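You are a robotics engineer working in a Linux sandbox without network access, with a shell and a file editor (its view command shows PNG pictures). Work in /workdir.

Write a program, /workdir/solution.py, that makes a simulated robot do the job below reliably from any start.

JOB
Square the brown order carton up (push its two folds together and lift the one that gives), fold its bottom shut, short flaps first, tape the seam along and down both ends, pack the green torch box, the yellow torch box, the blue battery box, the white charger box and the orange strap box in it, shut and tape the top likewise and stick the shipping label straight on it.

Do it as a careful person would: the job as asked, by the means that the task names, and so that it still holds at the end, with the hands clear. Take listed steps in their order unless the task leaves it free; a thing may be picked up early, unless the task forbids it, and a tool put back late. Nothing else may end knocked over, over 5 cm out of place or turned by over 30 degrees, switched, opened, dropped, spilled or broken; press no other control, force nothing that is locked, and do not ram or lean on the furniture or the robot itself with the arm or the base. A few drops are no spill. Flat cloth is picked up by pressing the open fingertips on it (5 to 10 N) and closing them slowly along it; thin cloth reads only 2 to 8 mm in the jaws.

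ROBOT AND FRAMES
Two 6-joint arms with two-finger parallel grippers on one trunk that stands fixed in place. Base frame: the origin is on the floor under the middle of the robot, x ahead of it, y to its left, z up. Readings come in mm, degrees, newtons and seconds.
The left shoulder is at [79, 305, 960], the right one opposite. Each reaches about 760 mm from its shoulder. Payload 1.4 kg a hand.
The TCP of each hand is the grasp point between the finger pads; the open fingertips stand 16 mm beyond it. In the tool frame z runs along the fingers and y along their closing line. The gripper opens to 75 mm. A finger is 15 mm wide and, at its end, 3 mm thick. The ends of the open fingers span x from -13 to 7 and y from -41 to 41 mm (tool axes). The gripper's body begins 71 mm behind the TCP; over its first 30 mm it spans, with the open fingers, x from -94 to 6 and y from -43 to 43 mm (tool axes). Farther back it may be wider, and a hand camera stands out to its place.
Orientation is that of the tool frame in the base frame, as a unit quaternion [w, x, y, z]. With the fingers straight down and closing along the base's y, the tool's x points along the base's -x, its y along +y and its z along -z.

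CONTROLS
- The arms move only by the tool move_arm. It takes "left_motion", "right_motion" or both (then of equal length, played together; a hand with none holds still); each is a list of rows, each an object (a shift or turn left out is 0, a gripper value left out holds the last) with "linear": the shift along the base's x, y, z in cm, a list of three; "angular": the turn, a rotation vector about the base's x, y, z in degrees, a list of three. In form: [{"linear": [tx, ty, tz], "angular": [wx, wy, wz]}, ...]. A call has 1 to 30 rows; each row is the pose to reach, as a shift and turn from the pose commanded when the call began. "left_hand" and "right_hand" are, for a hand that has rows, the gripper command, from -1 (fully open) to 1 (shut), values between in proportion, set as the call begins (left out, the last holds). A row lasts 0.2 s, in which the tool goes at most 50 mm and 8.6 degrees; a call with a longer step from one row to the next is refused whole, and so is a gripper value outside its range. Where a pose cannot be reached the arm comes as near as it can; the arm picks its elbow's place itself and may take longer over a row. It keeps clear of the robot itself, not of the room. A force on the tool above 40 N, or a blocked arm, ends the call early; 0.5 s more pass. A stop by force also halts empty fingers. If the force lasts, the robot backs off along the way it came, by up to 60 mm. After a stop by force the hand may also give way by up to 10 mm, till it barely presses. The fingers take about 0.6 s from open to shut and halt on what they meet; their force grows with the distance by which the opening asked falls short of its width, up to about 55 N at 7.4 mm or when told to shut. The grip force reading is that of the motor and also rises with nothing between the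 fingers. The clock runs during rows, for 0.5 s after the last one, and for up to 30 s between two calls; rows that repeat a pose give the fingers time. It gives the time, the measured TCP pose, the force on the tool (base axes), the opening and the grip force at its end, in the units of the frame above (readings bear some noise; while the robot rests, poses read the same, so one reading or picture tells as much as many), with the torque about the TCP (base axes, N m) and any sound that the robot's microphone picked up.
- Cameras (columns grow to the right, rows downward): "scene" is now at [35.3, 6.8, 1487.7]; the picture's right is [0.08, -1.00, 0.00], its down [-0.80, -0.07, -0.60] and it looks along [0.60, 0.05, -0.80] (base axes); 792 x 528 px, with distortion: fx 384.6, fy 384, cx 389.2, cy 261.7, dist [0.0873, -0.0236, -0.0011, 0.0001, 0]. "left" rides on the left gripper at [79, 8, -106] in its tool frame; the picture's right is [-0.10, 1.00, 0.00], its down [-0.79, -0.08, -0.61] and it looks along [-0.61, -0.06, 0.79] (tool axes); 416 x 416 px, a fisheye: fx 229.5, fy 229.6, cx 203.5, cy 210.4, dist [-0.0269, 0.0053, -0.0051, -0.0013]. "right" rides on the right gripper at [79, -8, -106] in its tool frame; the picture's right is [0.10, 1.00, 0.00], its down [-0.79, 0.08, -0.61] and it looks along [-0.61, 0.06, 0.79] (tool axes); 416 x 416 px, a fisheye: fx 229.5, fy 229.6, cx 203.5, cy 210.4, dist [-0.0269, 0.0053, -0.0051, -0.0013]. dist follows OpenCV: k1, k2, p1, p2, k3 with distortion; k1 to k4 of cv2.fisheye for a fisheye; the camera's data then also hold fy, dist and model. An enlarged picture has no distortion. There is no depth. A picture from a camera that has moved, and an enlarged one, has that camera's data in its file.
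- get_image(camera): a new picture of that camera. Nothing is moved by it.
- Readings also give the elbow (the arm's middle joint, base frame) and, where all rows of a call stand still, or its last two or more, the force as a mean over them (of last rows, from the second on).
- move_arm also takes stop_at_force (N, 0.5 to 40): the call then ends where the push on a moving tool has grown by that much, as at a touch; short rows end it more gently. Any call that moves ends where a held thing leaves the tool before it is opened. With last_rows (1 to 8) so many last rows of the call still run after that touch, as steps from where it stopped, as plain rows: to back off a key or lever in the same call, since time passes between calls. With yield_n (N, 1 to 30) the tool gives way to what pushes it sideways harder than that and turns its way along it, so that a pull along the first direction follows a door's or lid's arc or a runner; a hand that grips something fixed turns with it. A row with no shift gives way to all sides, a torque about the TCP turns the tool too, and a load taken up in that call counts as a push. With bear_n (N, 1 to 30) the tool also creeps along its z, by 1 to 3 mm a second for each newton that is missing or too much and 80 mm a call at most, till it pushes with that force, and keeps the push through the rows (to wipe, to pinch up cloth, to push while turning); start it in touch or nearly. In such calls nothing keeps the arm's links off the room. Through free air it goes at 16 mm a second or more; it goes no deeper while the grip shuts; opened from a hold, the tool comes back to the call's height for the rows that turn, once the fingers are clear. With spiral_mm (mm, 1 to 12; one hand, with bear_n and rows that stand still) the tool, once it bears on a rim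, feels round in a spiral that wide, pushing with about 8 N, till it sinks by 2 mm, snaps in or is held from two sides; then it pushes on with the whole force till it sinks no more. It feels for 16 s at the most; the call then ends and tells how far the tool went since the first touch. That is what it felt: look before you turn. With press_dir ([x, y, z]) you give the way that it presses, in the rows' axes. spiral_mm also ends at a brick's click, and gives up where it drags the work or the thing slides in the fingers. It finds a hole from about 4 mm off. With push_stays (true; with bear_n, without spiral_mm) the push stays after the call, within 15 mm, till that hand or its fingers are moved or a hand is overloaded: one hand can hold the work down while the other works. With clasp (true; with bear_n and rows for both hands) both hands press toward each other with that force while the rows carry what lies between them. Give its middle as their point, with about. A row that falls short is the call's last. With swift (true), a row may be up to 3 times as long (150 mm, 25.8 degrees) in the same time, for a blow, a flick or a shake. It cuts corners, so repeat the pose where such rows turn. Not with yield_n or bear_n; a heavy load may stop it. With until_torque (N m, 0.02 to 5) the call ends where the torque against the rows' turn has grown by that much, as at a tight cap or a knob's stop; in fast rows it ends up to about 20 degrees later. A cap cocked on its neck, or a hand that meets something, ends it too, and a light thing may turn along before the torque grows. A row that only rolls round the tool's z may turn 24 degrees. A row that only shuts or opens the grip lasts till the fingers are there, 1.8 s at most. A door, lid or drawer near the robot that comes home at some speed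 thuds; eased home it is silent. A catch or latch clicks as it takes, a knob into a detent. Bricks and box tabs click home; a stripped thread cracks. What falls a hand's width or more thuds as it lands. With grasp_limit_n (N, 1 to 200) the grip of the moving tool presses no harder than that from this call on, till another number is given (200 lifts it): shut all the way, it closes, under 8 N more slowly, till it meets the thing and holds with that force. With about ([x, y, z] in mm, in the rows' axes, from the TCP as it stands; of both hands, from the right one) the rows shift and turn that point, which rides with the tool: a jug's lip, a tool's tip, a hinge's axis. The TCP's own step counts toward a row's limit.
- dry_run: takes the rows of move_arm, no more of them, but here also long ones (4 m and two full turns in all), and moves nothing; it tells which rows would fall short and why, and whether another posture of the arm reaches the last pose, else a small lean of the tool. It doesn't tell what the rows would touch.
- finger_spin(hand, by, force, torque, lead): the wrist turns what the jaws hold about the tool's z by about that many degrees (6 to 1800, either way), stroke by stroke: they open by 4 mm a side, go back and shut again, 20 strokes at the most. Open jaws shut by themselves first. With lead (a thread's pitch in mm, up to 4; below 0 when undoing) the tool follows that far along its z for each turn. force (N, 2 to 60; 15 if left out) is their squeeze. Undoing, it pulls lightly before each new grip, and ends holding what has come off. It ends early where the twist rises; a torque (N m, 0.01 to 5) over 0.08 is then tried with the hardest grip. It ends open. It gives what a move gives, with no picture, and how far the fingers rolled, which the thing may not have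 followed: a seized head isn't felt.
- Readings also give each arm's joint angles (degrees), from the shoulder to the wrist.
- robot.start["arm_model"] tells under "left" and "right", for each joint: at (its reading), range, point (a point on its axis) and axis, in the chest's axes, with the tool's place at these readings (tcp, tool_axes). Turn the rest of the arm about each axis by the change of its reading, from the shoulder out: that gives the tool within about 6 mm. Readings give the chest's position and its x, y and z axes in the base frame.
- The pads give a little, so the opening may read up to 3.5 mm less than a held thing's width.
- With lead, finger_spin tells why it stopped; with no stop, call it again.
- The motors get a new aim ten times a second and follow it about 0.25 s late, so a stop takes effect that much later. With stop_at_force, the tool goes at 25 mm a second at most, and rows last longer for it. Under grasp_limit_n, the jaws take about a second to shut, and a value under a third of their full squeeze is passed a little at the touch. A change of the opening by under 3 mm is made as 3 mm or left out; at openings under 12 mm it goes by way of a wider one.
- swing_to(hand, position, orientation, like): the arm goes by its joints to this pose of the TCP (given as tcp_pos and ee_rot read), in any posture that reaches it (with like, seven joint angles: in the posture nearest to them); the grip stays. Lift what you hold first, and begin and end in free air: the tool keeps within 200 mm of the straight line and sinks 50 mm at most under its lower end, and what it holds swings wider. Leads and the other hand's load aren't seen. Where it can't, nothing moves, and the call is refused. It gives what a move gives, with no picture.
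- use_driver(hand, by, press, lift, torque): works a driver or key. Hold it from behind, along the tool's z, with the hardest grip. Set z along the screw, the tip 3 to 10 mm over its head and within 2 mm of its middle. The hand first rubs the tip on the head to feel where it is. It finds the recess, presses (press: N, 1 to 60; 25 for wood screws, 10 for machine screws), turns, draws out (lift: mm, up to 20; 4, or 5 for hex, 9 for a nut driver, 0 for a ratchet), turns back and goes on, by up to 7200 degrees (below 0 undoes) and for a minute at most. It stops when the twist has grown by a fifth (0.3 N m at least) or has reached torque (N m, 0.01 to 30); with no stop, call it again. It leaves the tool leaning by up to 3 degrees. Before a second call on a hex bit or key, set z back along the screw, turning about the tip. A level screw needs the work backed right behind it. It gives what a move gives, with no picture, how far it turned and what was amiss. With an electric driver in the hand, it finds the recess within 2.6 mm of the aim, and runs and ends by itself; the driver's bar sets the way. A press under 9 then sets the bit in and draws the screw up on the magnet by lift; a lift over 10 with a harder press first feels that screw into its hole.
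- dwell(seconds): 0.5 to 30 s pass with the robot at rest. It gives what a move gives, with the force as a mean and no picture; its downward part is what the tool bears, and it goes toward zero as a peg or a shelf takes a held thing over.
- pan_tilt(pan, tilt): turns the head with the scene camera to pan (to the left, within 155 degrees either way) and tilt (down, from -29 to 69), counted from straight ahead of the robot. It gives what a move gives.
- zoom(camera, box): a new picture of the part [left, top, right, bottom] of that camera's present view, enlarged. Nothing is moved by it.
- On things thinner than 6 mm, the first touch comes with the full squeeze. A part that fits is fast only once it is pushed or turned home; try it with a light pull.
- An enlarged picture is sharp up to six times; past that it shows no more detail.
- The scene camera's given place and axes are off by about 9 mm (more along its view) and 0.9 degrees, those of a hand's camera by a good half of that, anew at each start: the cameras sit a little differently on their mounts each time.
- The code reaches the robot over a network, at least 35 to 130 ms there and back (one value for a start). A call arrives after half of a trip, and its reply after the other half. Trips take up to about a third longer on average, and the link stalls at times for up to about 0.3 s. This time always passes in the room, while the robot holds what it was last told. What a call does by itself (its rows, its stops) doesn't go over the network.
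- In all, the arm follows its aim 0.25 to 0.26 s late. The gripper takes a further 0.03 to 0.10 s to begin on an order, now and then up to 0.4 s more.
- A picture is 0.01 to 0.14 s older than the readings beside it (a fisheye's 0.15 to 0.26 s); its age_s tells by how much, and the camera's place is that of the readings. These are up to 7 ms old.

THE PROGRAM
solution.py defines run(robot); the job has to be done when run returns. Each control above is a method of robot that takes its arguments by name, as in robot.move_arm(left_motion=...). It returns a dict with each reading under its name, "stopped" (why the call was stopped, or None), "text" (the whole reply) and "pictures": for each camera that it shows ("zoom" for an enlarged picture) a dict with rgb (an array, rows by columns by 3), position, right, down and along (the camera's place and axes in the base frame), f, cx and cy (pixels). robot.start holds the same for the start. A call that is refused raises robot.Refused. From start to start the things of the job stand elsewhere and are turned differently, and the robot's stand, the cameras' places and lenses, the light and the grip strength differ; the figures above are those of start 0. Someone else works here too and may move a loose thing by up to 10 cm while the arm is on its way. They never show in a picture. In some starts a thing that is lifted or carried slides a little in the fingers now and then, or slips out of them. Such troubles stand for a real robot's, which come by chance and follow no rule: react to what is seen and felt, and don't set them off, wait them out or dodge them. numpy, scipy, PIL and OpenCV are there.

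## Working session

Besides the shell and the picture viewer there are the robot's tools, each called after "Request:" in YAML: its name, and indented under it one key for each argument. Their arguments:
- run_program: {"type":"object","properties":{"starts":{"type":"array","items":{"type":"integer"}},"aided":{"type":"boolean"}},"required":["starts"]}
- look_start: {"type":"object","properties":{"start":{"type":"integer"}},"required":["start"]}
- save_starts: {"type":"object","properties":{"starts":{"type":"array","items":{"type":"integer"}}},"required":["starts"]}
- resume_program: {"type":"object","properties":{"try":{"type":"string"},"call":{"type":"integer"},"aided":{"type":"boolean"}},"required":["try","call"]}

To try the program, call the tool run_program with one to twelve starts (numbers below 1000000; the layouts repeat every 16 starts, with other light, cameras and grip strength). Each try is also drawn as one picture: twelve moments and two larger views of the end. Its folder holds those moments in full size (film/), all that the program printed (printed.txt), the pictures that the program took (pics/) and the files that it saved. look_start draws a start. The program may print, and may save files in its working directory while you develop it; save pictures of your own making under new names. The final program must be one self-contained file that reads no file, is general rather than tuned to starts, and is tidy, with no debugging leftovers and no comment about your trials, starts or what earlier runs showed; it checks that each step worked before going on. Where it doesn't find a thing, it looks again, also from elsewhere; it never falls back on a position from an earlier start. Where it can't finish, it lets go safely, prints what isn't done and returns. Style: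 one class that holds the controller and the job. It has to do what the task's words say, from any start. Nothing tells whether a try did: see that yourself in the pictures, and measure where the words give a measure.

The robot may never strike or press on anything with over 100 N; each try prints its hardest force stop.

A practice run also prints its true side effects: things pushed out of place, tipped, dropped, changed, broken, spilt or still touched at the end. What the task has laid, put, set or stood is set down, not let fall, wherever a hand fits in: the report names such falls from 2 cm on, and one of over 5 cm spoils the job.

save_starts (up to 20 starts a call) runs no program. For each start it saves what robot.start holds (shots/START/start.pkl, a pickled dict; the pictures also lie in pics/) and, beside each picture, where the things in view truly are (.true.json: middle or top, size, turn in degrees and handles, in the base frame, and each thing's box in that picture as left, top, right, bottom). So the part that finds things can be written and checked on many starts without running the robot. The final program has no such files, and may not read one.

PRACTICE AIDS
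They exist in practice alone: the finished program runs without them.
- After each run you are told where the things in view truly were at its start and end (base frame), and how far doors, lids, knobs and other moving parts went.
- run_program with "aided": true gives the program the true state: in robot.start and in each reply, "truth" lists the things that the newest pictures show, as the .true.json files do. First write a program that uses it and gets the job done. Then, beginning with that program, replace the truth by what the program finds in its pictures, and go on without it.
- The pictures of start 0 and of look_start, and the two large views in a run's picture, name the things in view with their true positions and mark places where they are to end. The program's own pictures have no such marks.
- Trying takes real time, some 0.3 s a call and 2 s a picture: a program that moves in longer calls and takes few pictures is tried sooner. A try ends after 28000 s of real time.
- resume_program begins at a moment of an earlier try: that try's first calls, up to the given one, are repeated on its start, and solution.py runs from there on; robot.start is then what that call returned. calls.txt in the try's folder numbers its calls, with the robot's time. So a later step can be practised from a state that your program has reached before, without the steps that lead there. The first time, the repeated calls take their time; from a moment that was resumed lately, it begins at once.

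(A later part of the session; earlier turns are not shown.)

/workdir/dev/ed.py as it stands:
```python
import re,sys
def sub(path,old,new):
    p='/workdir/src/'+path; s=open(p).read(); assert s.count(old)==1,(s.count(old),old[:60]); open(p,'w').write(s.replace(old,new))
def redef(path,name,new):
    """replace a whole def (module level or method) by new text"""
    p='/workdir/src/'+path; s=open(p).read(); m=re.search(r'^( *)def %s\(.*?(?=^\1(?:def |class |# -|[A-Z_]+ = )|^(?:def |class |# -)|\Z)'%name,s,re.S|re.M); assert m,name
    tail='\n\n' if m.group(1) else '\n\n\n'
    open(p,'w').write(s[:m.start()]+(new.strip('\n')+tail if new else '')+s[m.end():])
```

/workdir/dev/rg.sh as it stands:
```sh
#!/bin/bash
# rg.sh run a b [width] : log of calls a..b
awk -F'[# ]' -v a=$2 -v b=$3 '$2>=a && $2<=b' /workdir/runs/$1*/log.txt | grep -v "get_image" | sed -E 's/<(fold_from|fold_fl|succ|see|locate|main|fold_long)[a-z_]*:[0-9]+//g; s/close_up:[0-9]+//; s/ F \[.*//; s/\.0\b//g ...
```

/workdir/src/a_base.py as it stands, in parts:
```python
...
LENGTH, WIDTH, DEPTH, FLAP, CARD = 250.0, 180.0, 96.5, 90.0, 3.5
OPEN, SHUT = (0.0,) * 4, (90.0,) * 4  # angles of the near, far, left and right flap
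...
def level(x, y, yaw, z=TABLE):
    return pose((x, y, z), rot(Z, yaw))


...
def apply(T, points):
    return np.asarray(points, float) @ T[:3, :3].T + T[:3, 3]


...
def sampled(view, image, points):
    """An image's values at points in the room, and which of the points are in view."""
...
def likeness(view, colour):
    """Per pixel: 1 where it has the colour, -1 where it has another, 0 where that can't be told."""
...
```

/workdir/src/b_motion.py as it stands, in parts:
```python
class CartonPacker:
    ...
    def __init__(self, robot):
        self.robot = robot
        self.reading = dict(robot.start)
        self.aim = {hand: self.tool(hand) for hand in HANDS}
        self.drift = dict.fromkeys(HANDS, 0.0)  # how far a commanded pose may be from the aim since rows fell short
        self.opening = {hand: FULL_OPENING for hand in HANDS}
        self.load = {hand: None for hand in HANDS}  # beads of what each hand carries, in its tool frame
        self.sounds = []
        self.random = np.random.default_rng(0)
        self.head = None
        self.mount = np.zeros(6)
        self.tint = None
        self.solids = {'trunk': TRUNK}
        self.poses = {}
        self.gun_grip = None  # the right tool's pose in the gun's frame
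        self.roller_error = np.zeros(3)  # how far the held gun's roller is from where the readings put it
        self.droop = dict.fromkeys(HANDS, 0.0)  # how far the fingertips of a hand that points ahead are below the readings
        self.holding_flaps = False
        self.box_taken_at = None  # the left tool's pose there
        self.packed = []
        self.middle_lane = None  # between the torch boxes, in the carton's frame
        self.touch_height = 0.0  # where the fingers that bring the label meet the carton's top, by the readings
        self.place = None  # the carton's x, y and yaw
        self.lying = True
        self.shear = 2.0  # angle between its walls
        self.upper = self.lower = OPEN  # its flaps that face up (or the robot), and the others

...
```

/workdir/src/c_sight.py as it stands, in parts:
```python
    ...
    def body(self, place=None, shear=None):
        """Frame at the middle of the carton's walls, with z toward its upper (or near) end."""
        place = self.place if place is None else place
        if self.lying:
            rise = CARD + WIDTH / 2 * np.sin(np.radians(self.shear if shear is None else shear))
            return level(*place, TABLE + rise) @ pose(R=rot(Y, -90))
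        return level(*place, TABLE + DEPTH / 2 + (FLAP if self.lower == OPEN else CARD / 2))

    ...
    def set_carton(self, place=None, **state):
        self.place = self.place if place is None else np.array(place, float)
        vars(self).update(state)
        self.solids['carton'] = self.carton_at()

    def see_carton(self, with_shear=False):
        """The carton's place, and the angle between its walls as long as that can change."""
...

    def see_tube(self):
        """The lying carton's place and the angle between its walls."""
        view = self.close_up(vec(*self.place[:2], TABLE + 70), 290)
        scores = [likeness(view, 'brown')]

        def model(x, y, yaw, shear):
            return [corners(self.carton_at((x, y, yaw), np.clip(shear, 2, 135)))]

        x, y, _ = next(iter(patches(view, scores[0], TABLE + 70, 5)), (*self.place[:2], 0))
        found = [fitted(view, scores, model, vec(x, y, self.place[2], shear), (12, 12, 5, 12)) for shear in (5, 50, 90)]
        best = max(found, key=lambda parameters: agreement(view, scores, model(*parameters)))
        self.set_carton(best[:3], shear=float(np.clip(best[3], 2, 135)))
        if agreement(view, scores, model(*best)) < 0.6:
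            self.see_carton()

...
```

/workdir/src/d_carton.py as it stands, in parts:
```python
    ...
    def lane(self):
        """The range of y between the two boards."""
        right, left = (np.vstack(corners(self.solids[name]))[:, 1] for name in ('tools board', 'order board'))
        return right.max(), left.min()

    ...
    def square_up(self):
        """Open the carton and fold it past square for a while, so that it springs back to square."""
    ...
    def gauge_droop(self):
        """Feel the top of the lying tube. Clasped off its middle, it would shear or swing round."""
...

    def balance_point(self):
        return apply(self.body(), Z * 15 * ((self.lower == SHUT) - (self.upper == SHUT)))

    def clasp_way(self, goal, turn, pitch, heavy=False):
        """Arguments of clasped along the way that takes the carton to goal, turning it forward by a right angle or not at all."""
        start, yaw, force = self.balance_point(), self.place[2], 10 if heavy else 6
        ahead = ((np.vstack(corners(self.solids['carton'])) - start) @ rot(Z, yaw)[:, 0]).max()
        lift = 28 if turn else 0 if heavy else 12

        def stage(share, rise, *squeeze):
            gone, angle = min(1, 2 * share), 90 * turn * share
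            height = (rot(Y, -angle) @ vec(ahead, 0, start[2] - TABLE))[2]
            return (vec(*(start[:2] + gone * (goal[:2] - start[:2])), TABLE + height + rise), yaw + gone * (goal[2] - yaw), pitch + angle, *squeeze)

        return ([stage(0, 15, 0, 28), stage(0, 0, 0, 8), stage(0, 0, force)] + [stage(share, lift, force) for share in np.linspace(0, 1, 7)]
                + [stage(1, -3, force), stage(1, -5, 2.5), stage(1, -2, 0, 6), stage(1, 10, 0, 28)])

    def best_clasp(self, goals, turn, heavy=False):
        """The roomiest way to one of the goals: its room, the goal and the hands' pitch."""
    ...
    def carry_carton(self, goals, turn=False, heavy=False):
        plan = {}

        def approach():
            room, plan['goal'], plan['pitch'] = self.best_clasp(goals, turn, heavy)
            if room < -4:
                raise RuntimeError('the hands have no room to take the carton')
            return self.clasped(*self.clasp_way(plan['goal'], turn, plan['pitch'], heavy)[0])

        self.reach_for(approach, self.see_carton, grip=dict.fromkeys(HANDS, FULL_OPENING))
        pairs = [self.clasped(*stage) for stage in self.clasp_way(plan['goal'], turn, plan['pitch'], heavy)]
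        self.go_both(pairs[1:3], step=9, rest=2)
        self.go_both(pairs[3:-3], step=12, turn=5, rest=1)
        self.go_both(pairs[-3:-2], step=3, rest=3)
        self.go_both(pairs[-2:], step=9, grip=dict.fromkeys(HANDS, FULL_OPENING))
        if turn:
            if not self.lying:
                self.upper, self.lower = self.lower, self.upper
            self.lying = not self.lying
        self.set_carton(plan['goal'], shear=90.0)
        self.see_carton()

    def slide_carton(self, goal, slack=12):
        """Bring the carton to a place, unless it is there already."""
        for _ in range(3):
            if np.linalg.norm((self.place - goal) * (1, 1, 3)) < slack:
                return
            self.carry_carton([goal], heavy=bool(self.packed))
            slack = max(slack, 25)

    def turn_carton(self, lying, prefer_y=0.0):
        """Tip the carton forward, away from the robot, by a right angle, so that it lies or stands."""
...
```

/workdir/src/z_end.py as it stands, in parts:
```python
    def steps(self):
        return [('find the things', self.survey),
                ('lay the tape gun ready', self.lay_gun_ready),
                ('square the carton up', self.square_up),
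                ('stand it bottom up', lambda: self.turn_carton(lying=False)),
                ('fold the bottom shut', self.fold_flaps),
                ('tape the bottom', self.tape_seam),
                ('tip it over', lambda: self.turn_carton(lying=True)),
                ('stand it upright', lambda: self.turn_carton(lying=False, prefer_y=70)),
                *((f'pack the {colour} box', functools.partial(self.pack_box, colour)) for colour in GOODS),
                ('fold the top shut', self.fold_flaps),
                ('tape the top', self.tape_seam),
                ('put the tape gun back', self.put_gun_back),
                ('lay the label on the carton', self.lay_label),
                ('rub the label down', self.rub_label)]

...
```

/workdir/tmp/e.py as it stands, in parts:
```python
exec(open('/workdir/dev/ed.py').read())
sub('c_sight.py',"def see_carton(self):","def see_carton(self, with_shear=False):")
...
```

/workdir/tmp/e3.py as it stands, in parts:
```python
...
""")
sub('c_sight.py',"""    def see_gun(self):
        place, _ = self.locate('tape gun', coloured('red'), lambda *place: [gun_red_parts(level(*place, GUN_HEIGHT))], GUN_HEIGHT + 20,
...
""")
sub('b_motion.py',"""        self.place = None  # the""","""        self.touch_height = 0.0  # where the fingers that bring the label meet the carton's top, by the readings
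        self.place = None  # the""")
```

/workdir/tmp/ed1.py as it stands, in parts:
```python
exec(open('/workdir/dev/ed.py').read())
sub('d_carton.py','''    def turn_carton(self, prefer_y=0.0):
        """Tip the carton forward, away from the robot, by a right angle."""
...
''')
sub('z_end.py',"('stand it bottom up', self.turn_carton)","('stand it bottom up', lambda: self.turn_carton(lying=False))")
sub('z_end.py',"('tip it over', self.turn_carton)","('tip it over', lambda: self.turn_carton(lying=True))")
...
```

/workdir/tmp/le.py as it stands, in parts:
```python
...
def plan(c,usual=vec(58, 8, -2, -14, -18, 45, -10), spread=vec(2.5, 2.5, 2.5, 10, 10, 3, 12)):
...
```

View /workdir/tmp/s.png

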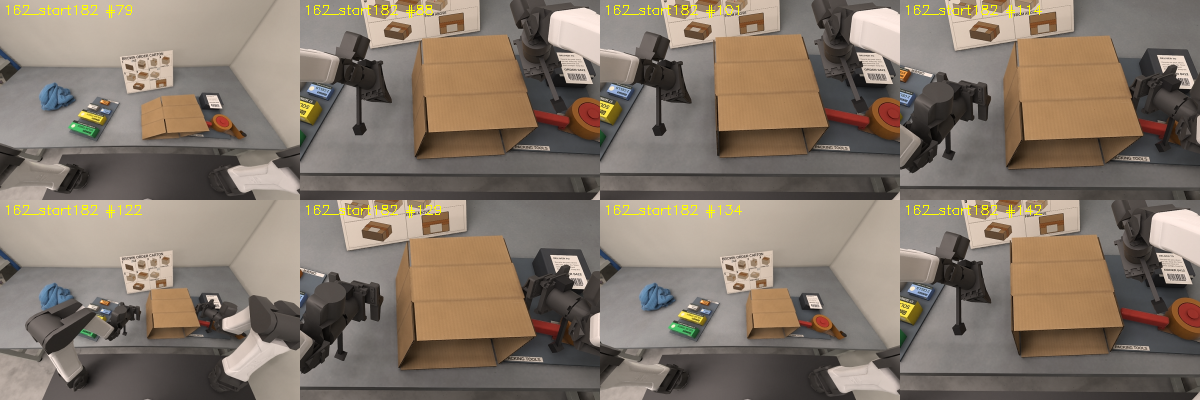

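```bash
cd /workdir; cat > tmp/e1.py <<'E'
exec(open('/workdir/dev/ed.py').read())
sub('d_carton.py','''    def balance_point(self):
        return apply(self.body(), Z * 15 * ((self.lower == SHUT) - (self.upper == SHUT)))
''','''    def clasp_point(self):
        """The carton's centre of gravity, or a point so much nearer the robot that its weight helps to tip it."""
        return apply(self.body(), Z * 15 * ((self.lower == SHUT) - (self.upper == SHUT))) - self.overhang * X
''')
sub('d_carton.py','self.balance_point()','self.clasp_point()')
sub('d_carton.py','10 if heavy else 6','10 if heavy else 8 if self.overhang else 6')
sub('d_carton.py','''        self.set_carton(plan['goal'], shear=90.0)
        self.see_carton()
''','''        self.set_carton(plan['goal'], shear=90.0)
        self.see_posture() if turn else self.see_carton()
''')
redef('d_carton.py','turn_carton','''    def stand_carton(self, prefer_y=0.0):
        """Tip the carton away from the robot, a right angle at a time, until it stands with an open end up."""
        for _ in range(6):
            if self.lying and self.lower == OPEN:
                self.square_up()
                self.gauge_droop()
            else:
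                self.see_posture()
            if not self.lying and self.upper == OPEN:
                return
            right, left = self.lane()
            middle, was_lying = (right + left) / 2, self.lying
            goals = [(x, y, 0) for x in (385, 400) for y in {np.clip(prefer_y * was_lying, right + 150, left - 150), middle}]
            if self.best_clasp(goals, True)[0] < 10:
                self.slide_carton((420, middle, 0))
            self.carry_carton(goals, turn=True)
            self.overhang = 12.0 if self.lying == was_lying else 0.0
        raise RuntimeError('the carton does not turn with the hands')
''')
sub('c_sight.py','''    def see_tube(self):''','''    def see_posture(self):
        """Which way up the squared carton is. Its outline hardly tells, but its top is plain, taped or a dark opening."""
        def from_middle():
            return FLAP / 2 * ((self.upper == OPEN) - (self.lower == OPEN)) * self.body()[:3, 2] * (-1, -1, 0)

        view = self.see_carton()
        middle, before = self.place - from_middle(), (self.lying, self.upper)
        xs, ys = np.meshgrid(np.arange(-65, 66, 5), np.arange(-90, 91, 5))
        top = apply(level(*middle), np.stack([xs, ys, np.full(xs.shape, WIDTH + CARD)], -1))
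        brightness, tape = (sampled(view, image, top)[0] for image in (view['tones'][2], likeness(view, 'tape')))
        other_end = max(self.upper, self.lower)
        if (tape > 0).mean(0).max() > 0.65:
            self.lying, self.upper, self.lower = False, other_end, OPEN
        else:
            self.lying, self.upper, self.lower = np.ptp(np.percentile(brightness, (10, 90))) < 0.55, OPEN, other_end
        if (self.lying, self.upper) != before:
            self.set_carton(middle + from_middle())
            self.see_carton()

    def see_tube(self):''')
sub('z_end.py','''                ('stand it bottom up', lambda: self.turn_carton(lying=False)),''','''                ('stand it bottom up', self.stand_carton),''')
sub('z_end.py','''                ('tip it over', lambda: self.turn_carton(lying=True)),
                ('stand it upright', lambda: self.turn_carton(lying=False, prefer_y=70)),''','''                ('turn it upright', functools.partial(self.stand_carton, prefer_y=70)),''')
sub('b_motion.py','''        self.lying = True
''','''        self.lying = True
        self.overhang = 0.0  # how far behind its middle it is clasped once it has failed to tip
''')
E
python3 tmp/e1.py; grep -n "turn_carton\|balance_point" -r src dev/*.py | grep -v "^dev/e[0-9]" | cut -c1-150; cat dev/build.py; grep -n "def level" -A4 src/a_base.py; cat src/d_flaps.py
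```

```text
import sys,glob,base64,os
# usage: build.py [final] | [exp=dev/x.py] [from=run:call] [until=step]
def source(): return ''.join(open(f).read() for f in sorted(glob.glob('/workdir/src/*.py')))
if __name__=='__main__':
    a=dict(x.split('=') if '=' in x else (x,1) for x in sys.argv[1:]); s=source()
    if 'final' not in a:
        st=None
        if 'from' in a:
            r,c=a['from'].split(':'); st=base64.b64encode(open(glob.glob('/workdir/runs/%s*/state_%s.pkl'%(r,c))[0],'rb').read()).decode()
        s=s[:s.index('def run(robot)')]+'STATE=%r\nUNTIL=%r\nBEGIN=%r\nVERBOSE=%r\nKEEP=%r\nPEEK=%r\n'%(st,a.get('until'),a.get('begin'),int(a.get('v',0)),'keep' in a,a.get('peek'))+open('/workdir/dev/harness.py').read()
        if 'exp' in a: s+='\n'+open(a['exp']).read()
    compile(s,'solution','exec'); open('/workdir/solution.py','w').write(s)
122:def level(x, y, yaw, z=TABLE):
123-    return pose((x, y, z), rot(Z, yaw))
124-
125-
126-def heading(T):
    # ------------------------------------------------------------ the flaps

    def rim(self):
        """Frame at the middle of the creases of the upper flaps."""
        return self.body() @ pose(Z * DEPTH / 2)

    def work_place(self):
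        """Where the flaps are folded: clear of the table's edge and the tools board, and turned so that the right arm reaches the left end."""
        for y in range(0, 80, 3):
            place = vec(438, y, 1 + 0.07 * y) if self.lower == OPEN else vec(447, y, 3 + 0.15 * y)
            right_end = strung(((-WIDTH / 2, -LENGTH / 2, 4), (WIDTH / 2 + 35, -LENGTH / 2, 4), 4))
            if gap_to_solids(placed(level(*place), right_end), self.solids['tools board'], floor=0) > 8:
                break
        return place

    def on_right_flap(self, rim, angle, force=0.0, x=-44.0):
        inward, up = on_flap(angle, np.interp(angle, (22, 75), (62, 52)))
        tip = vec(x, inward - LENGTH / 2, up)
        T = rim @ over_end('right', tip, np.interp(angle, (0, 60), (25, 33)), -6)
        return loaded('right', T, (rim[:3, :3] @ into_flap(angle, Y) * force, apply(rim, tip)))

    def on_far_flap(self, rim, angle, force=0.0, shove=0.0):
        inward, up = on_flap(angle, np.interp(angle, (20, 45, 85), (68, 58, 51)), 8)
        tip = vec(WIDTH / 2 - inward, np.interp(angle, (30, 70), (-10, -40)), up)
        T = rim @ over_end('right', tip, np.interp(angle, (0, 60), (25, 45)), np.interp(angle, (0, 60), (10, 0)))
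        return loaded('right', T, (rim[:3, :3] @ (into_flap(angle, -X) * force - shove * X), apply(rim, tip)))

    def astride(self, rim, angle, force=0.0, roll=0.0, pinch=0.0):
        """The left hand astride the near flap: one finger folds the left flap, and rolling folds the near one with the other.

        As it rolls, the hand slews so that the broad roots of its fingers stay out of the far flap's way.
        """
        inward, up = on_flap(angle, np.interp(angle, (22, 85), (61, 42)))
        tip = vec(np.interp(angle, (0, 75), (-53, -48)) + min(roll, 40) / 6, LENGTH / 2 - inward, up)
        slew = np.interp(angle, (-20, 40), (20, 6)) + np.interp(roll, (40, 100), (0, 10))
        T = rim @ over_end('left', tip, np.interp(roll, (30, 100), (15, 27)), slew, roll, 26 if roll else 37)
        push = rim[:3, :3] @ into_flap(roll / 2, X) * pinch
        return loaded('left', T, (rim[:3, :3] @ into_flap(angle, -Y) * force - push * (1, 1, 0), apply(rim, tip)),
                      (push, apply(T, (-5, -24, 10))))

    def on_near_flap(self, rim, angle, force=0.0, shove=0.0, beyond=0.0, opening=ASTRIDE_SEAM):
        """One left finger on the near flap. With open jaws, the other reaches across the seam and bears on the far flap."""
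        inward, up = on_flap(angle, np.interp(angle, (40, 85), (64, 54)), 7)
        tip = vec(inward - WIDTH / 2, 60, up)
        T = rim @ over_end('left', tip, np.interp(angle, (0, 60), (35, 40)), 0, 0, -opening / 2 - 1)
        return loaded('left', T, (rim[:3, :3] @ (into_flap(angle, X) * force + shove * X), apply(rim, tip)),
                      (-beyond * (Z + 0.3 * rim[:3, 1]), apply(rim, tip + (ASTRIDE_SEAM + 2) * X)))

    def fold_long_flap(self, hand, angle):
        """Follow the far flap down with the right hand, or the near one with the left.

        A finger that runs ahead of the flap slides to the crease, so each push starts from the angle reached,
        and a finger that has slid too far is set anew.
        """
        def push(*stage):
            self.go(**{hand: on_it(self.rim(), *stage)}, step=14, rest=2)
            self.see_carton()
            x, _, z = apply(inverse(self.rim()) @ self.tool(hand), (5, -self.width(hand) / 2, 16))
            inward = WIDTH / 2 + SIDE[hand] * x
            return np.degrees(np.arctan2(inward, z)) + 4, np.hypot(inward, z)

        on_it = functools.partial(self.on_near_flap, opening=self.opening[hand]) if hand == 'left' else self.on_far_flap
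        shove = 1.0
        for _ in range(14):
            wanted = min(angle + 19, 90)
            downward = np.interp(wanted, (45, 75), (0, 1))
            angle, reach = push(wanted, 5.6 + shove * downward, shove * (1 - downward))
            shove += np.clip(0.1 * (wanted - angle), -0.8, 1.0)
            if angle > 66 and reach > 41:
                angle, reach = push(90, 11)
                if angle > 82 and reach > 39:
                    return
            if reach < np.interp(angle, (55, 66), (47, 41)):
                push(0.5 * angle - 25)
                angle, shove = 0.5 * angle - 8, 1.5
        raise RuntimeError('a long flap does not go down')

    def top_values(self, view, image, xs, ys):
        """An image's values on a grid in the plane of the shut flaps."""
        xs, ys = np.meshgrid(xs, ys)
        return sampled(view, image, apply(self.rim(), np.stack([xs, ys, np.full(xs.shape, CARD / 2)], -1)))[0]

    def fold_far_flap(self):
        """It is down once its half of the opening looks as brown and bright as the near flap: the inside is darker."""
        for _ in range(3):
            rim = self.rim()
            shifts = ((-96, -165, 0), (0, -110, 22), (0, 0, 24), (0, 0, 6))
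            behind = [shifted(self.on_far_flap(rim, -20), rim[:3, :3] @ shift) for shift in shifts]
            self.go(right=[shifted(self.tool('right'), 8 * Z), *behind], step=25)
            self.fold_long_flap('right', 0)
            view, ys = self.close_up(self.rim()[:3, 3], 170), np.arange(-15, 21, 5)
            near, far = (np.median(self.top_values(view, view['tones'][2], np.arange(x, x + 31, 5), ys)) for x in (-55, 45))
            if near - far < 0.38 and np.median(self.top_values(view, likeness(view, 'brown'), np.arange(45, 76, 5), ys)) >= 0:
                return
        raise RuntimeError('the far flap does not stay down')

    def spread_flaps(self):
        """Bend the long flaps outward for a moment, since one that leans in would bar the short flaps' way."""
        def inside(angle, force=0.0, rise=0.0):
            rim, pair = self.rim() @ pose(R=rot(Z, 0.7 * force)), {}
            inward, up = on_flap(angle, 68, -5)
            for hand, side in SIDE.items():
                tip = vec(side * (WIDTH / 2 - inward), 30 - side * WIDTH / 2 * np.cos(np.radians(self.shear)), up + rise)
                T = rim @ over_end(hand, tip, 52 - 3 * side, 15 + 17 * side)
                pair[hand] = loaded(hand, T, (-force * rim[:3, :3] @ into_flap(angle, -side * X), apply(rim, tip)))
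            return pair

        self.reach_for(lambda: inside(12, rise=55), self.see_carton, grip={'left': 0, 'right': 0})
        self.go_both([inside(12), inside(0), inside(-8, 3.5), inside(-19, 5.5)], step=12, rest=5)
        self.go_both([inside(-10, 1.5), inside(8, rise=55)], step=15)
        self.set_carton(upper=BENT if self.upper == BENT else SPLAYED)
        self.see_carton()

    def fold_short_flaps(self):
        """Press both short flaps down and keep them there. Returns the rim's frame that the hands go by.

        They only fit into a tube that stands square, and it shears easily. So the right finger is set off from the left one to shear
        it the right way, both push slowly and keep it firmly on the table, and they twist it square halfway and to and fro at the end.
        """
        def pressing(angle, force, twist=0.0, weight=0.0):
            pair = {'left': self.astride(rim, min(angle, 94), 1.15 * force), 'right': self.on_right_flap(rim, angle, force, offset)}
            return {hand: loaded(hand, T, (-SIDE[hand] * twist * rim[:3, 0] - weight * Z, apply(T, (0, 0, 16)))) for hand, T in pair.items()}

        def start():
            rim = self.rim()
            return {'left': shifted(self.astride(rim, -20), 25 * rim[:3, 1] + 10 * Z),
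                    'right': shifted(self.on_right_flap(rim, -20), -20 * rim[:3, 1])}

        def squared():
            twist = 0.0
            for _ in range(10):
                self.see_carton()
                askew = self.shear - 90
                if not 0.9 < abs(askew) < 9:
                    break
                twist = np.clip(max(twist / askew, 0.5 / abs(askew)) * askew + np.clip(0.3 * askew, -0.9, 0.9), -5, 5)
                self.go_both([pressing(45, 4.6, twist)], step=6, rest=2)
            return abs(askew) < 3

        self.reach_for(start, self.see_carton, grip={'left': 70, 'right': 0})
        rim, tube = self.rim(), self.lower == OPEN
        offset = np.clip(-50 - 1.5 * (self.shear - 90), -57, -42)
        self.go_both([pressing(-20, 0), pressing(0, 0)], step=10, rest=0)
        self.go_both([pressing(10, 2), pressing(22, 4, weight=1.5 * tube), pressing(45, 4.6)], step=1.5 if tube else 5)
        self.set_carton(upper=BENT)
        if not tube or squared():
            rim = self.rim()
            self.go_both([pressing(45, 4.6), pressing(75, 5.4), pressing(100, 5.7)], step=10)
            for twist in (3.5, -3.5, 0) if tube else ():
                self.go_both([pressing(100, 5.7, twist)], step=10, rest=2)
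            down = pressing(100, 0)
            if all((self.tool(hand) - down[hand])[2, 3] < 12 for hand in HANDS) and (self.tool('left') - self.tool('right'))[:3, 3] @ rim[:3, 1] < 200:
                return rim
            self.go_both([pressing(75, 3)], step=15, rest=0)
        self.go_both([pressing(40, 2), pressing(10, 0), start()], step=12)
        self.set_carton(shear=90.0)
        raise RuntimeError('the short flaps do not go down')

    def fold_from_open(self):
        """Fold the short flaps, the near flap half over them, and the far flap, on which the right hand stays."""
        self.spread_flaps()
        rim = self.fold_short_flaps()
        self.go(right=[self.on_right_flap(rim, *stage) for stage in ((70, 2), (40, 0), (40, 0, 25), (70, 3.5, 25), (100, 5.7, 25))], step=12)
        self.set_carton(upper=HALF_SHUT)
        try:
            self.go(left=[self.astride(rim, 96, 6.7, *stage) for stage in ((30, 1), (50, 3), (65, 4), (80, 4.5), (100, 5.5))],
                    step=10, turn=5, grip={'left': 45})
            self.grip('left', 49, rest=1)  # jaws that opened last count as empty, so the flap may shift in them
            self.see_carton()
            self.go(right=self.on_right_flap(rim, 80, 0, 25), step=25, rest=0)
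            self.fold_far_flap()
        except RuntimeError:
            self.back_off('right')
            raise
        finally:
            self.go(left=[self.astride(rim, 92, 0, 70), self.astride(rim, 88, 0, 40), shifted(self.astride(rim, 88, 0, 5), 15 * Z)],
                    step=12, grip={'left': ASTRIDE_SEAM})

    def fold_from_half_shut(self):
        """The same where the near flap keeps the short flaps down already."""
        def start():
            rim = self.rim()
            return {'left': shifted(self.on_near_flap(rim, 0, opening=0), 50 * Z),
                    'right': shifted(self.on_far_flap(rim, -20), rim[:3, :3] @ (-96, -165, 0))}

        self.reach_for(start, self.see_carton, grip={'left': 0, 'right': 0})
        self.go(left=[self.on_near_flap(self.rim(), angle, opening=0) for angle in (0, 20)], step=12, rest=0)
        self.fold_long_flap('left', 25)
        self.fold_far_flap()
        self.go(left=[self.on_near_flap(self.rim(), angle, opening=0) for angle in (70, 45, 20, 8)], step=15, rest=0)

    def fold_flaps(self):
        """Fold the short flaps, then the long ones. The left hand stays on them and holds them flat."""
        self.see_carton()
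        self.slide_carton(self.work_place())
        if self.upper == HALF_SHUT:
            self.fold_from_half_shut()
        else:
            self.fold_from_open()
        self.go(left=[self.on_near_flap(self.rim(), angle) for angle in (8, 20)], step=12, rest=0, grip={'left': ASTRIDE_SEAM})
        self.fold_long_flap('left', 25)
        self.go(left=self.on_near_flap(self.rim(), 90, 8, beyond=8), step=12, rest=2)
        off = self.on_far_flap(self.rim(), 90)
        self.go(right=[off, shifted(off, 70 * Z - 60 * self.rim()[:3, 1])], step=20)
        self.holding_flaps = True
        self.set_carton(upper=SHUT, shear=90.0)
        self.see_carton()
```

```bash
cd /workdir; cat > tmp/e1.py <<'E'
exec(open('/workdir/dev/ed.py').read())
sub('c_sight.py','''        view = self.see_carton()
        middle, before''','''        try:
            view = self.see_carton()
        except RuntimeError:
            self.lying ^= self.upper == self.lower
            view = self.see_carton()
        middle, before''')
E
python3 tmp/e1.py; grep -n "STEP 17\|Trouble" runs/162_start189/log.txt | cut -c1-200; N=$(grep -m1 "STEP 17" runs/162_start189/log.txt | sed 's/#\([0-9]*\).*/\1/'); bash dev/rg.sh 162_start189 $((N+4)) $((N+24)) 330 | grep -v "travel:839"; cat dev/harness.py | head -120
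```

```text
875:#619 STEP 17 rub the label down t=1257
906:#648 Trouble ('stopped in row 8 (right hand): the force on the tool passed its limit at 40 N (the readings are from after the stop); the commanded pose is now the measured one') rub_label:2135
912:#653 STEP 17 rub the label down t=1340
942:#681 Trouble ('stopped in row 8 (right hand): the force on the tool passed its limit at 40 N (the readings are from after the stop); the commanded pose is now the measured one') rub_label:2135
948:#686 STEP 17 rub the label down t=1422
978:#714 Trouble ('stopped in row 7 (right hand): the force on the tool passed its limit at 40 N (the readings are from after the stop); the commanded pose is now the measured one') rub_label:2135
984:#719 STEP 17 rub the label down t=1504
#623 rub_label:2123 l p 433.7 122.6 846. lag -16.8 13.9 -25.6
#624 zoom 525 -1 790 -91 90 ktf 90.1 ftf 90.1 ltf 89.8 lw 90 rtf 89.8 
#624 see_carton 435.2 -0. -0.6 90 err 1.7 -0. 0. 0.1 90
#625 zoom <label_at:2043 525 -1 790 -91 90 ktf 90.1 ftf 90.1 ltf 89.8 lw 90 rtf 89.8 
#625 label_at 393.8 0.4 840. 88.6 fit 0.98 393 1 841 -1 0 433.5 0. 790. -0.7
#627 rub_label:2130 r p 391.7 -3.2 859.4 lag -8. -15.3 -35.1
#628 rub_label:2131 r p 389.9 -2.5 868.8 lag 0.9 0.1 -1.1
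#629 rub_label:2130 r p 394.3 36.2 860.4 lag -9.5 -16. -39.6
#630 rub_label:2131 r p 392.3 37.6 869.9 lag -0.6 -0. -2.2
#631 rub_label:2130 r p 389. -42.6 858.6 lag -6.1 -14.3 -31.1
#632 rub_label:2131 r p 388.4 -41.6 868. lag 1.5 -0.7 -0.2
#633 rub_label:2133 r p 392.7 -2.8 860.5 lag -5.9 -9.1 -23.8
#634 rub_label:2135 r p 392.1 45. 861.5 lag -0.7 23.6 -22.4
#635 rub_label:2135 r p 395.8 -53.5 859.6 lag -15.6 -35.8 -23.5
#636 rub_label:2136 r p 387.3 -58.8 866.4 lag 2.3 -1.5 1.4
#637 rub_label:2133 r p 406.6 -2.6 860.3 lag -4.9 -9.3 -24.4
#638 rub_label:2135 r p 407.6 35.1 860.9 lag -1.5 33.9 -22.7
#639 rub_label:2135 r p 409.9 -55.4 859. lag -14.3 -34.2 -23.5
#640 rub_label:2136 r p 402.9 -59.1 868.5 lag 1.6 -1.6 -0.8
#641 rub_label:2133 r p 376.9 -2.2 860.6 lag -5.1 -9.5 -23.2
#642 rub_label:2135 r p 376.7 41.1 861.2 lag 0.2 27.9 -21.2
#643 rub_label:2135 r p 380.7 -52.8 859.6 lag -15.9 -36.2 -22.8
import pickle, base64, time, traceback, sys
np.set_printoptions(precision=1, suppress=True, linewidth=220)
class Dev(CartonPacker):
    def __init__(s, robot):
        super().__init__(robot); s.calls=0; s.truth={}; s.done=0; s.log=open('log.txt','w')
        if STATE: vars(s).update(pickle.loads(base64.b64decode(STATE)))
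        else: s.note(robot.start)
        if isinstance(s.tint,dict): s.tint=s.tint['scene']; s.fresh=True
    def say(s,*a,loud=False):
        print('#%d'%s.calls,*a,file=s.log,flush=True)
        if loud or VERBOSE: print('#%d'%s.calls,*a)
    def save(s):
        d={k:v for k,v in vars(s).items() if k not in('robot','log') and not callable(v)}; d['reading']={k:v for k,v in s.reading.items() if k not in('pictures','truth','arm_model','text')}
        pickle.dump(d,open('state_%d.pkl'%s.calls,'wb'))
    def note(s,r):
        for t in r.get('truth') or []: s.truth[t['name'].replace('brown order ','')]=dict(t,call=s.calls)
    def where(s):
        f=sys._getframe(2); names=[]
        while f:
            if f.f_code.co_name not in('call','send','play','go','flaps','go_both','wrapped','work','run','<module>','<lambda>') and f.f_globals is globals(): names.append('%s:%d'%(f.f_code.co_name,f.f_lineno))
            f=f.f_back
        return '<'.join(names[:2])
    def call(s,control,**k):
        s.save(); s.calls+=1; r=super().call(control,**k); s.note(r)
        extra=[l for l in r['text'].split('\n') if not l.startswith(('clock','left_','right_','chest','head','stops so far','left joints','right joints')) and control=='move_arm']
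        if extra: s.say('!',s.where(),extra,loud='heard' not in extra[0])
        if control in('zoom','get_image'): print('#%d'%s.calls,control,s.where(),s.brief(),file=s.log,flush=True)
        return r
    def brief(s):
        t={n:v for n,v in s.truth.items() if v['call']==s.calls}; c=t.get('carton')
        return (c and (c['centre'],c['yaw'],c['tilt'])), ' '.join('%s %g'%(''.join(w[0] if w!='back' else 'k' for w in n.split()[1:]),v['now']) for n,v in sorted(t.items()) if 'now' in v)
    def play(s,rows,grip=None,**k):
        w=s.where(); super().play(rows,grip,**k)
        for h in rows: print('#%d'%s.calls,w,h[0],'p',s.tool(h)[:3,3],'lag',s.lag(h),'F',np.array(s.reading[h+'_ft_force']),'w',s.width(h),'q',solve(h,s.tool(h))[0].round().astype(int),file=s.log,flush=True)
        if any(w.startswith(k+':') or k=='fold_long_flap' and k in w for k in (PEEK or '').split(',') if k): s.peek(w)
    def peek(s,tag):
        # practice only: one more picture, to log the truth
        if not PEEK: return
        P=s.body()[:3,3]+Z*60; s.close_up(P,330); t=s.truth; g=t.get('red tape gun'); o=[]
        if s.load['right'] is not None and g and g['call']==s.calls and s.gun_grip is not None:
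            G=s.tool('right')@inverse(s.gun_grip); o=['gun err',G[:3,3]-g['centre'],'roller',apply(inverse(s.rim()),apply(G,ROLLER)),g['yaw'],g['tilt']]
        s.say('peek',tag,s.brief(),*o,s.sounds.count('rip'),s.box_truth())
    def box_truth(s):
        b=s.true_body(); o=[]
        for k in GOODS:
            t=[v for n,v in s.truth.items() if n.startswith(k) and 'size' in v]
            if t and t[0]['call']==s.calls:
                p=np.array(t[0]['centre'])
                if s.load['left'] is not None and np.linalg.norm(p-s.tool('left')[:3,3])<70: o.append('%s HELD %s'%(k[0],apply(inverse(s.tool('left')),p)))
                if b and np.abs(p-b[0])[:2].max()<125: o.append('%s %s y%d t%d'%(k[0],p-b[0]*(1,1,0),wrap(t[0]['yaw']-b[1]-90,180),t[0]['tilt']))
        return ' '.join(o)
    def true_body(s):
        t=s.truth; w=[t.get('carton %s wall'%n) for n in('left','right')]
        if all(w) and all(x['call']==s.calls for x in w):
            d=np.subtract(w[0]['centre'],w[1]['centre']); return np.mean([x['centre'] for x in w],0),np.degrees(np.arctan2(-d[0],d[1])),w[0]['now']
        c=t.get('carton')
        if c and c['call']==s.calls and not s.lying and s.shear>88:
            yaw=wrap(c['yaw']+90,180); u=rot(Z,yaw)@X; p=np.array(c['centre']); return p-u*91.5*np.sign(u@(p-s.body()[:3,3])),yaw,0
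    def compare(s,name,args):
        key={'see_gun':('gun','red tape gun'),'see_label':('label','shipping label'),'see_box':(args and args[0],)*2}.get(name)
        if key:
            t=[v for n,v in s.truth.items() if n.startswith(key[1]) and 'size' in v]; P=s.poses[key[0]]
            if t: s.say(name,key[0],P[:3,3],'err',P[:3,3]-t[0]['centre'],'%.1f'%wrap(heading(P)-t[0]['yaw'],90),loud=t[0]['call']==s.calls and np.linalg.norm(P[:3,3]-t[0]['centre'])>5)
        elif name in('see_carton','see_tube'):
            b=s.true_body(); s.say(name,s.place,'%.1f'%s.shear,b and ('err',s.body()[:3,3]-b[0],round(float(wrap(s.place[2]-b[1],180)),1),b[2]))
        elif name=='see_boards':
            t=s.truth.get('order board'); P=s.poses['order board']; B=s.poses['tools board']
            s.say('order',t and (P[:2,3]-t['centre'][:2],round(wrap(heading(P)-t['yaw'],180),1)),'tools',B[:2,3],round(heading(B),1),'label in board',apply(inverse(B),s.poses['label'][:3,3]),'card','card' in s.solids and s.solids['card'][0][0][:3,3])
    def steps(s):
        all_=super().steps()
        def wrap_step(i,name,step):
            def go():
                s.done=i; s.say('STEP',i,name,'t=%.0f'%s.reading['clock'])
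                try: step()
                except RuntimeError as e: s.say('Trouble',repr(e)[12:],'<'.join('%s:%d'%(f.name,f.lineno) for f in traceback.extract_tb(e.__traceback__)[:0:-1] if f.name not in('play','go','wrapped','go_both','<lambda>')),loud=True); raise
                s.done=i+1; s.save()
            return name,go
        first=int(BEGIN) if BEGIN else s.done
        return [wrap_step(i,*x) for i,x in enumerate(all_) if first<=i<(int(UNTIL) if UNTIL else 99)]
def _moved(s,k,v):
    r=CartonPacker.box_has_moved(s,k,v); s.say('moved?',k,r,loud=r); return r
Dev.box_has_moved=_moved
def _hook(name):
    def wrapped(s,*a,**k):
        r=getattr(CartonPacker,name)(s,*a,**k); s.compare(name,a); return r
    setattr(Dev,name,wrapped)
for _n in dir(CartonPacker):
    if _n.startswith('see_'): _hook(_n)
def main(c): c.work()
def run(robot):
    c=Dev(robot)
    try:
        if vars(c).pop('fresh',0): c.overview()
        main(c)
    except Exception as e: c.say('FAILED',repr(e),'<'.join('%s:%d'%(f.name,f.lineno) for f in traceback.extract_tb(e.__traceback__)[:-7:-1]),loud=True)
    c.save(); c.say('END step %d t=%.0f cpu=%.0f'%(c.done,c.reading['clock'],time.process_time()),loud=True)
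    if not KEEP: robot.get_image(camera='scene'); robot.pan_tilt(pan=150,tilt=-29)
def _label(s,L,profile):
    r=CartonPacker.label_at(s,L,profile); t=s.truth.get('shipping label'); b=s.true_body()
    s.say('label_at',r[0][:3,3],'%.1f fit %.2f'%(heading(r[0]),r[1]),t and t['call']==s.calls and (t['centre'],t['yaw'],t['tilt']),b and (b[0],round(float(b[1]),1))); return r
Dev.label_at=_label
def _roll(s,*a,**k):
    r=CartonPacker.roll(s,*a,**k); s.say('ROLL',a[-1][:2],a[-1][3:] and a[-1][3],'->',r[0],[x for x in s.sounds if x]); return r
Dev.roll=_roll
def _sight(s,*a,**k):
    CartonPacker.sight_gun(s,*a,**k); g=s.truth.get('red tape gun'); G=shifted(s.held_gun(),s.roller_error)
    s.say('ROLL sight',s.roller_error,g and g['call']==s.calls and ('centre err',G[:3,3]-g['centre'],g['yaw'],round(heading(G)),g['tilt'],round(float(np.degrees(np.arccos(G[2,2]))))))
Dev.sight_gun=_sight
def ends(c):
    """practice only: both hand cameras look at the end walls"""
    W=c.body(); goals={}
    for h,sd in SIDE.items():
        best=None
        for az,el,dist in itertools.product((20,35,50),(25,40),(230,270)):
            d=rot(Z,c.place[2]+sd*az)@vec(0,sd*np.cos(np.radians(el)),np.sin(np.radians(el))); wall=W[:3,3]+sd*125*rot(Z,c.place[2])@Y; eye=wall+dist*d
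            for roll in range(0,360,30):
                R=frame(-d,rot(d,roll)@Z)@frame(vec(-0.45,0,0.89),X).T; T=pose(eye-R@vec(79,0,-106),R); r=min(c.room(h,T[None],c.obstacles(),0)[0],30)-0.2*az
                if best is None or r>best[0]: best=(r,T)
        goals[h]=best[1]
    for h in HANDS:
```

```bash
cd /workdir; grep -E "^#(63[3-9]|64[0-9]|67[5-9]|68[01]|71[0-4]|74[0-9]) " runs/162_start189/log.txt | grep -v travel | cut -c1-200; grep -n "rub_label:2135\|! rub" runs/162_start188/log.txt | cut -c1-200 | head -12; sed -n '/^def loaded/,/^def /p' src/a_base.py
```

```text
#633 rub_label:2133<succeeds:2179 r p [392.7  -2.8 860.5] lag [ -5.9  -9.1 -23.8] F [1.7 0.3 9. ] w 0.0 q [35 45 71 59 82 37]
#634 rub_label:2135<succeeds:2179 r p [392.1  45.  861.5] lag [ -0.7  23.6 -22.4] F [-1.3 -5.1  8.3] w 0.0 q [40 55 52 68 84 42]
#635 rub_label:2135<succeeds:2179 r p [395.8 -53.5 859.6] lag [-15.6 -35.8 -23.5] F [0.4 4.  6.1] w 0.0 q [30 37 83 52 81 31]
#636 rub_label:2136<succeeds:2179 r p [387.3 -58.8 866.4] lag [ 2.3 -1.5  1.4] F [-1.8 -0.6 -1.5] w 0.0 q [30 37 82 56 81 31]
#637 rub_label:2133<succeeds:2179 r p [406.6  -2.6 860.3] lag [ -4.9  -9.3 -24.4] F [3.9 1.  8.7] w 0.0 q [35 48 65 61 82 36]
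#638 rub_label:2135<succeeds:2179 r p [407.6  35.1 860.9] lag [ -1.5  33.9 -22.7] F [ 2.  -4.5  9.2] w 0.0 q [39 59 44 73 85 40]
#639 rub_label:2135<succeeds:2179 r p [409.9 -55.4 859. ] lag [-14.3 -34.2 -23.5] F [1.4 2.9 6.8] w 0.0 q [29 40 78 54 81 30]
#640 rub_label:2136<succeeds:2179 r p [402.9 -59.1 868.5] lag [ 1.6 -1.6 -0.8] F [-0.8  0.1 -0.4] w 0.0 q [29 40 77 58 81 30]
#641 rub_label:2133<succeeds:2179 r p [376.9  -2.2 860.6] lag [ -5.1  -9.5 -23.2] F [0.4 1.2 7.9] w 0.0 q [37 42 76 56 82 38]
#642 rub_label:2135<succeeds:2179 r p [376.7  41.1 861.2] lag [  0.2  27.9 -21.2] F [-0.4 -4.6  8.2] w 0.0 q [42 51 59 66 85 42]
#643 rub_label:2135<succeeds:2179 r p [380.7 -52.8 859.6] lag [-15.9 -36.2 -22.8] F [1.5 3.8 6.9] w 0.0 q [31 34 88 50 82 32]
#644 rub_label:2136<succeeds:2179 r p [372.1 -60.2 864.6] lag [2.5 0.4 3.2] F [-2.4  0.1 -1.1] w 0.0 q [31 34 87 54 82 32]
#645 rub_label:2133<succeeds:2179 r p [420.6  -3.6 860.1] lag [ -4.9  -8.5 -24.9] F [-1.9 -1.5  6.8] w 0.0 q [33 51 59 64 82 35]
#646 ! rub_label:2135<succeeds:2179 ['stopped in row 8 (right hand): the force on the tool passed its limit at 40 N (the readings are from after the stop); the commanded pose is now the measured one']
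#648 Trouble ('stopped in row 8 (right hand): the force on the tool passed its limit at 40 N (the readings are from after the stop); the commanded pose is now the measured one') rub_label:2135
#649 back_off:848<let_go:2164 l p [433.8 120.1 890.5] lag [ 1.4 -0.3  3.7] F [ 0.1 -0.6 -0.6] w 0.0 q [ 12  26 100  41  42 -71]
#675 rub_label:2135<succeeds:2179 r p [379.6  50.3 861.6] lag [  0.1  23.7 -22.2] F [-1.1 -4.9  7.8] w 0.4 q [42 53 56 66 84 43]
#676 rub_label:2135<succeeds:2179 r p [383.7 -47.6 859.7] lag [-14.1 -36.4 -23.3] F [1.2 4.8 6.4] w 0.0 q [31 36 85 52 81 32]
#677 rub_label:2136<succeeds:2179 r p [377.1 -52.8 867. ] lag [ 1.7 -2.   0.7] F [-1.8 -0.5 -1.7] w 0.0 q [31 36 84 55 81 32]
#678 rub_label:2133<succeeds:2179 r p [425.1   2.6 860.5] lag [ -5.5  -9.1 -25.8] F [2.  1.4 8.3] w 0.0 q [34 53 55 65 82 34]
#679 ! rub_label:2135<succeeds:2179 ['stopped in row 8 (right hand): the force on the tool passed its limit at 40 N (the readings are from after the stop); the commanded pose is now the measured one']
#681 Trouble ('stopped in row 8 (right hand): the force on the tool passed its limit at 40 N (the readings are from after the stop); the commanded pose is now the measured one') rub_label:2135
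#710 rub_label:2136<succeeds:2179 r p [381.3 -44.8 867.4] lag [ 2.8 -2.2  0.3] F [ 0.6  0.3 -2.2] w 0.0 q [32 38 81 56 81 32]
#711 rub_label:2133<succeeds:2179 r p [428.1   9.6 860.7] lag [ -3.5  -7.9 -26.6] F [3.  2.1 9.7] w 0.0 q [34 56 50 68 82 34]
#712 ! rub_label:2135<succeeds:2179 ['stopped in row 7 (right hand): the force on the tool passed its limit at 40 N (the readings are from after the stop); the commanded pose is now the measured one']
#714 Trouble ('stopped in row 7 (right hand): the force on the tool passed its limit at 40 N (the readings are from after the stop); the commanded pose is now the measured one') rub_label:2135
#740 rub_label:2135<succeeds:2179 r p [428.9 -32.3 859.6] lag [-14.7 -32.1 -26.2] F [2.4 4.8 6.8] w 0.0 q [30 47 67 59 81 30]
#741 rub_label:2136<succeeds:2179 r p [418.7 -37.1 867.6] lag [3.4 2.6 0.1] F [-1.8 -1.3 -0.1] w 0.0 q [30 47 66 63 81 30]
#742 rub_label:2133<succeeds:2179 r p [391.2  20.9 861. ] lag [ -2.8  -7.2 -25.7] F [-0.4 -0.4  8.5] w 0.0 q [38 48 64 61 82 38]
#743 rub_label:2135<succeeds:2179 r p [390.5  69.  862.5] lag [  0.5  25.6 -25. ] F [-3.3 -6.5  7.5] w 0.4 q [42 61 41 73 83 43]
#744 rub_label:2135<succeeds:2179 r p [393.7 -29.2 860.1] lag [ -9.9 -35.4 -25.3] F [1.2 3.9 6.1] w 0.0 q [32 41 78 55 80 32]
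#745 rub_label:2136<succeeds:2179 r p [387.1 -33.5 867.4] lag [ 5.  -1.   0.3] F [ 1.6  1.8 -1. ] w 0.0 q [32 40 77 57 80 32]
#746 rub_label:2133<succeeds:2179 r p [431.2  16.2 861.2] lag [  1.8  -1.5 -28.2] F [5.  2.5 8.8] w 0.0 q [35 61 41 73 81 34]
#747 rub_label:2135<succeeds:2179 r p [449.1  79.  885.4] lag [-14.9   0.8 -30.2] F [-6.1 -6.9  2.9] w 0.2 q [39 65 28 71 82 40]
#748 rub_label:2135<succeeds:2179 r p [444.1 -34.2 858.8] lag [-15.6 -30.1 -26.1] F [-3.4  0.9  6.5] w 0.0 q [29 50 61 62 82 29]
#749 rub_label:2136<succeeds:2179 r p [433.7 -36.5 869.6] lag [ 2.1  2.  -1.9] F [-0.7 -0.7 -1.6] w 0.0 q [29 50 60 66 81 29]
805:#565 rub_label:2135<succeeds:2179 r p [420.7  45.8 859.2] lag [ -3.8  25.3 -22. ] F [ 2.1 -2.1  7.6] w 0.0 q [39 67 28 80 84 37]
806:#566 rub_label:2135<succeeds:2179 r p [424.4 -50.2 856.5] lag [-13.8 -37.5 -21.7] F [0.5 4.2 6.7] w 0.0 q [28 44 72 57 80 27]
809:#569 ! rub_label:2135<succeeds:2179 ['stopped in row 8 (right hand): the force on the tool passed its limit at 40 N (the readings are from after the stop); the commanded pose is now the measured o
810:#571 Trouble ('stopped in row 8 (right hand): the force on the tool passed its limit at 40 N (the readings are from after the stop); the commanded pose is now the measured one') rub_label:2135
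833:#590 rub_label:2135<succeeds:2179 r p [421.1  51.1 858.8] lag [ -3.9  22.6 -21.8] F [-2.6 -6.2  6.1] w 0.3 q [39 67 29 78 83 38]
834:#591 rub_label:2135<succeeds:2179 r p [425.7 -51.8 855.7] lag [-12.6 -33.1 -21. ] F [-2.4  4.7  5.2] w 0.0 q [28 45 71 58 81 27]
837:#594 rub_label:2135<succeeds:2179 r p [443.6  54.3 870.6] lag [-10.4   5.3 -15. ] F [-2.2 -2.7  3.3] w 0.0 q [38 72 17 81 83 37]
838:#595 rub_label:2135<succeeds:2179 r p [440.2 -48.2 856.1] lag [-11.6 -36.8 -22.3] F [-0.7  3.5  5.6] w 0.0 q [28 49 65 60 80 26]
841:#598 rub_label:2135<succeeds:2179 r p [405.1  49.5 858.8] lag [ -2.5  23.7 -20.9] F [ 3.3 -1.5  7.4] w 0.3 q [40 61 41 73 83 39]
842:#599 rub_label:2135<succeeds:2179 r p [410.5 -52.3 855.9] lag [-12.7 -32.7 -20.5] F [-2.4  1.9  5.7] w 0.0 q [29 42 76 56 81 28]
845:#602 rub_label:2135<succeeds:2179 r p [449.6  50.2 860.9] lag [-2.4  9.5 -5.3] F [-4.1 -3.7 -0.5] w 0.0 q [37 69 24 76 83 37]
846:#603 rub_label:2135<succeeds:2179 r p [453.3 -46.3 856.4] lag [-10.2 -38.7 -23.3] F [0.5 5.  7.4] w 0.0 q [27 52 57 64 80 25]
def loaded(hand, T, *pushes):
    """The pose to command so that the soft arm rests at T while it exerts each (force, point)."""
    q, margin = solve(hand, T)
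    if margin < -5:
        return T
    torques = sum(jacobian(hand, q, point) @ force for force, point in pushes)
    return forward(hand, q + np.degrees(torques / JOINT_STIFFNESS))


def within_reach(hand, T, axis):
```

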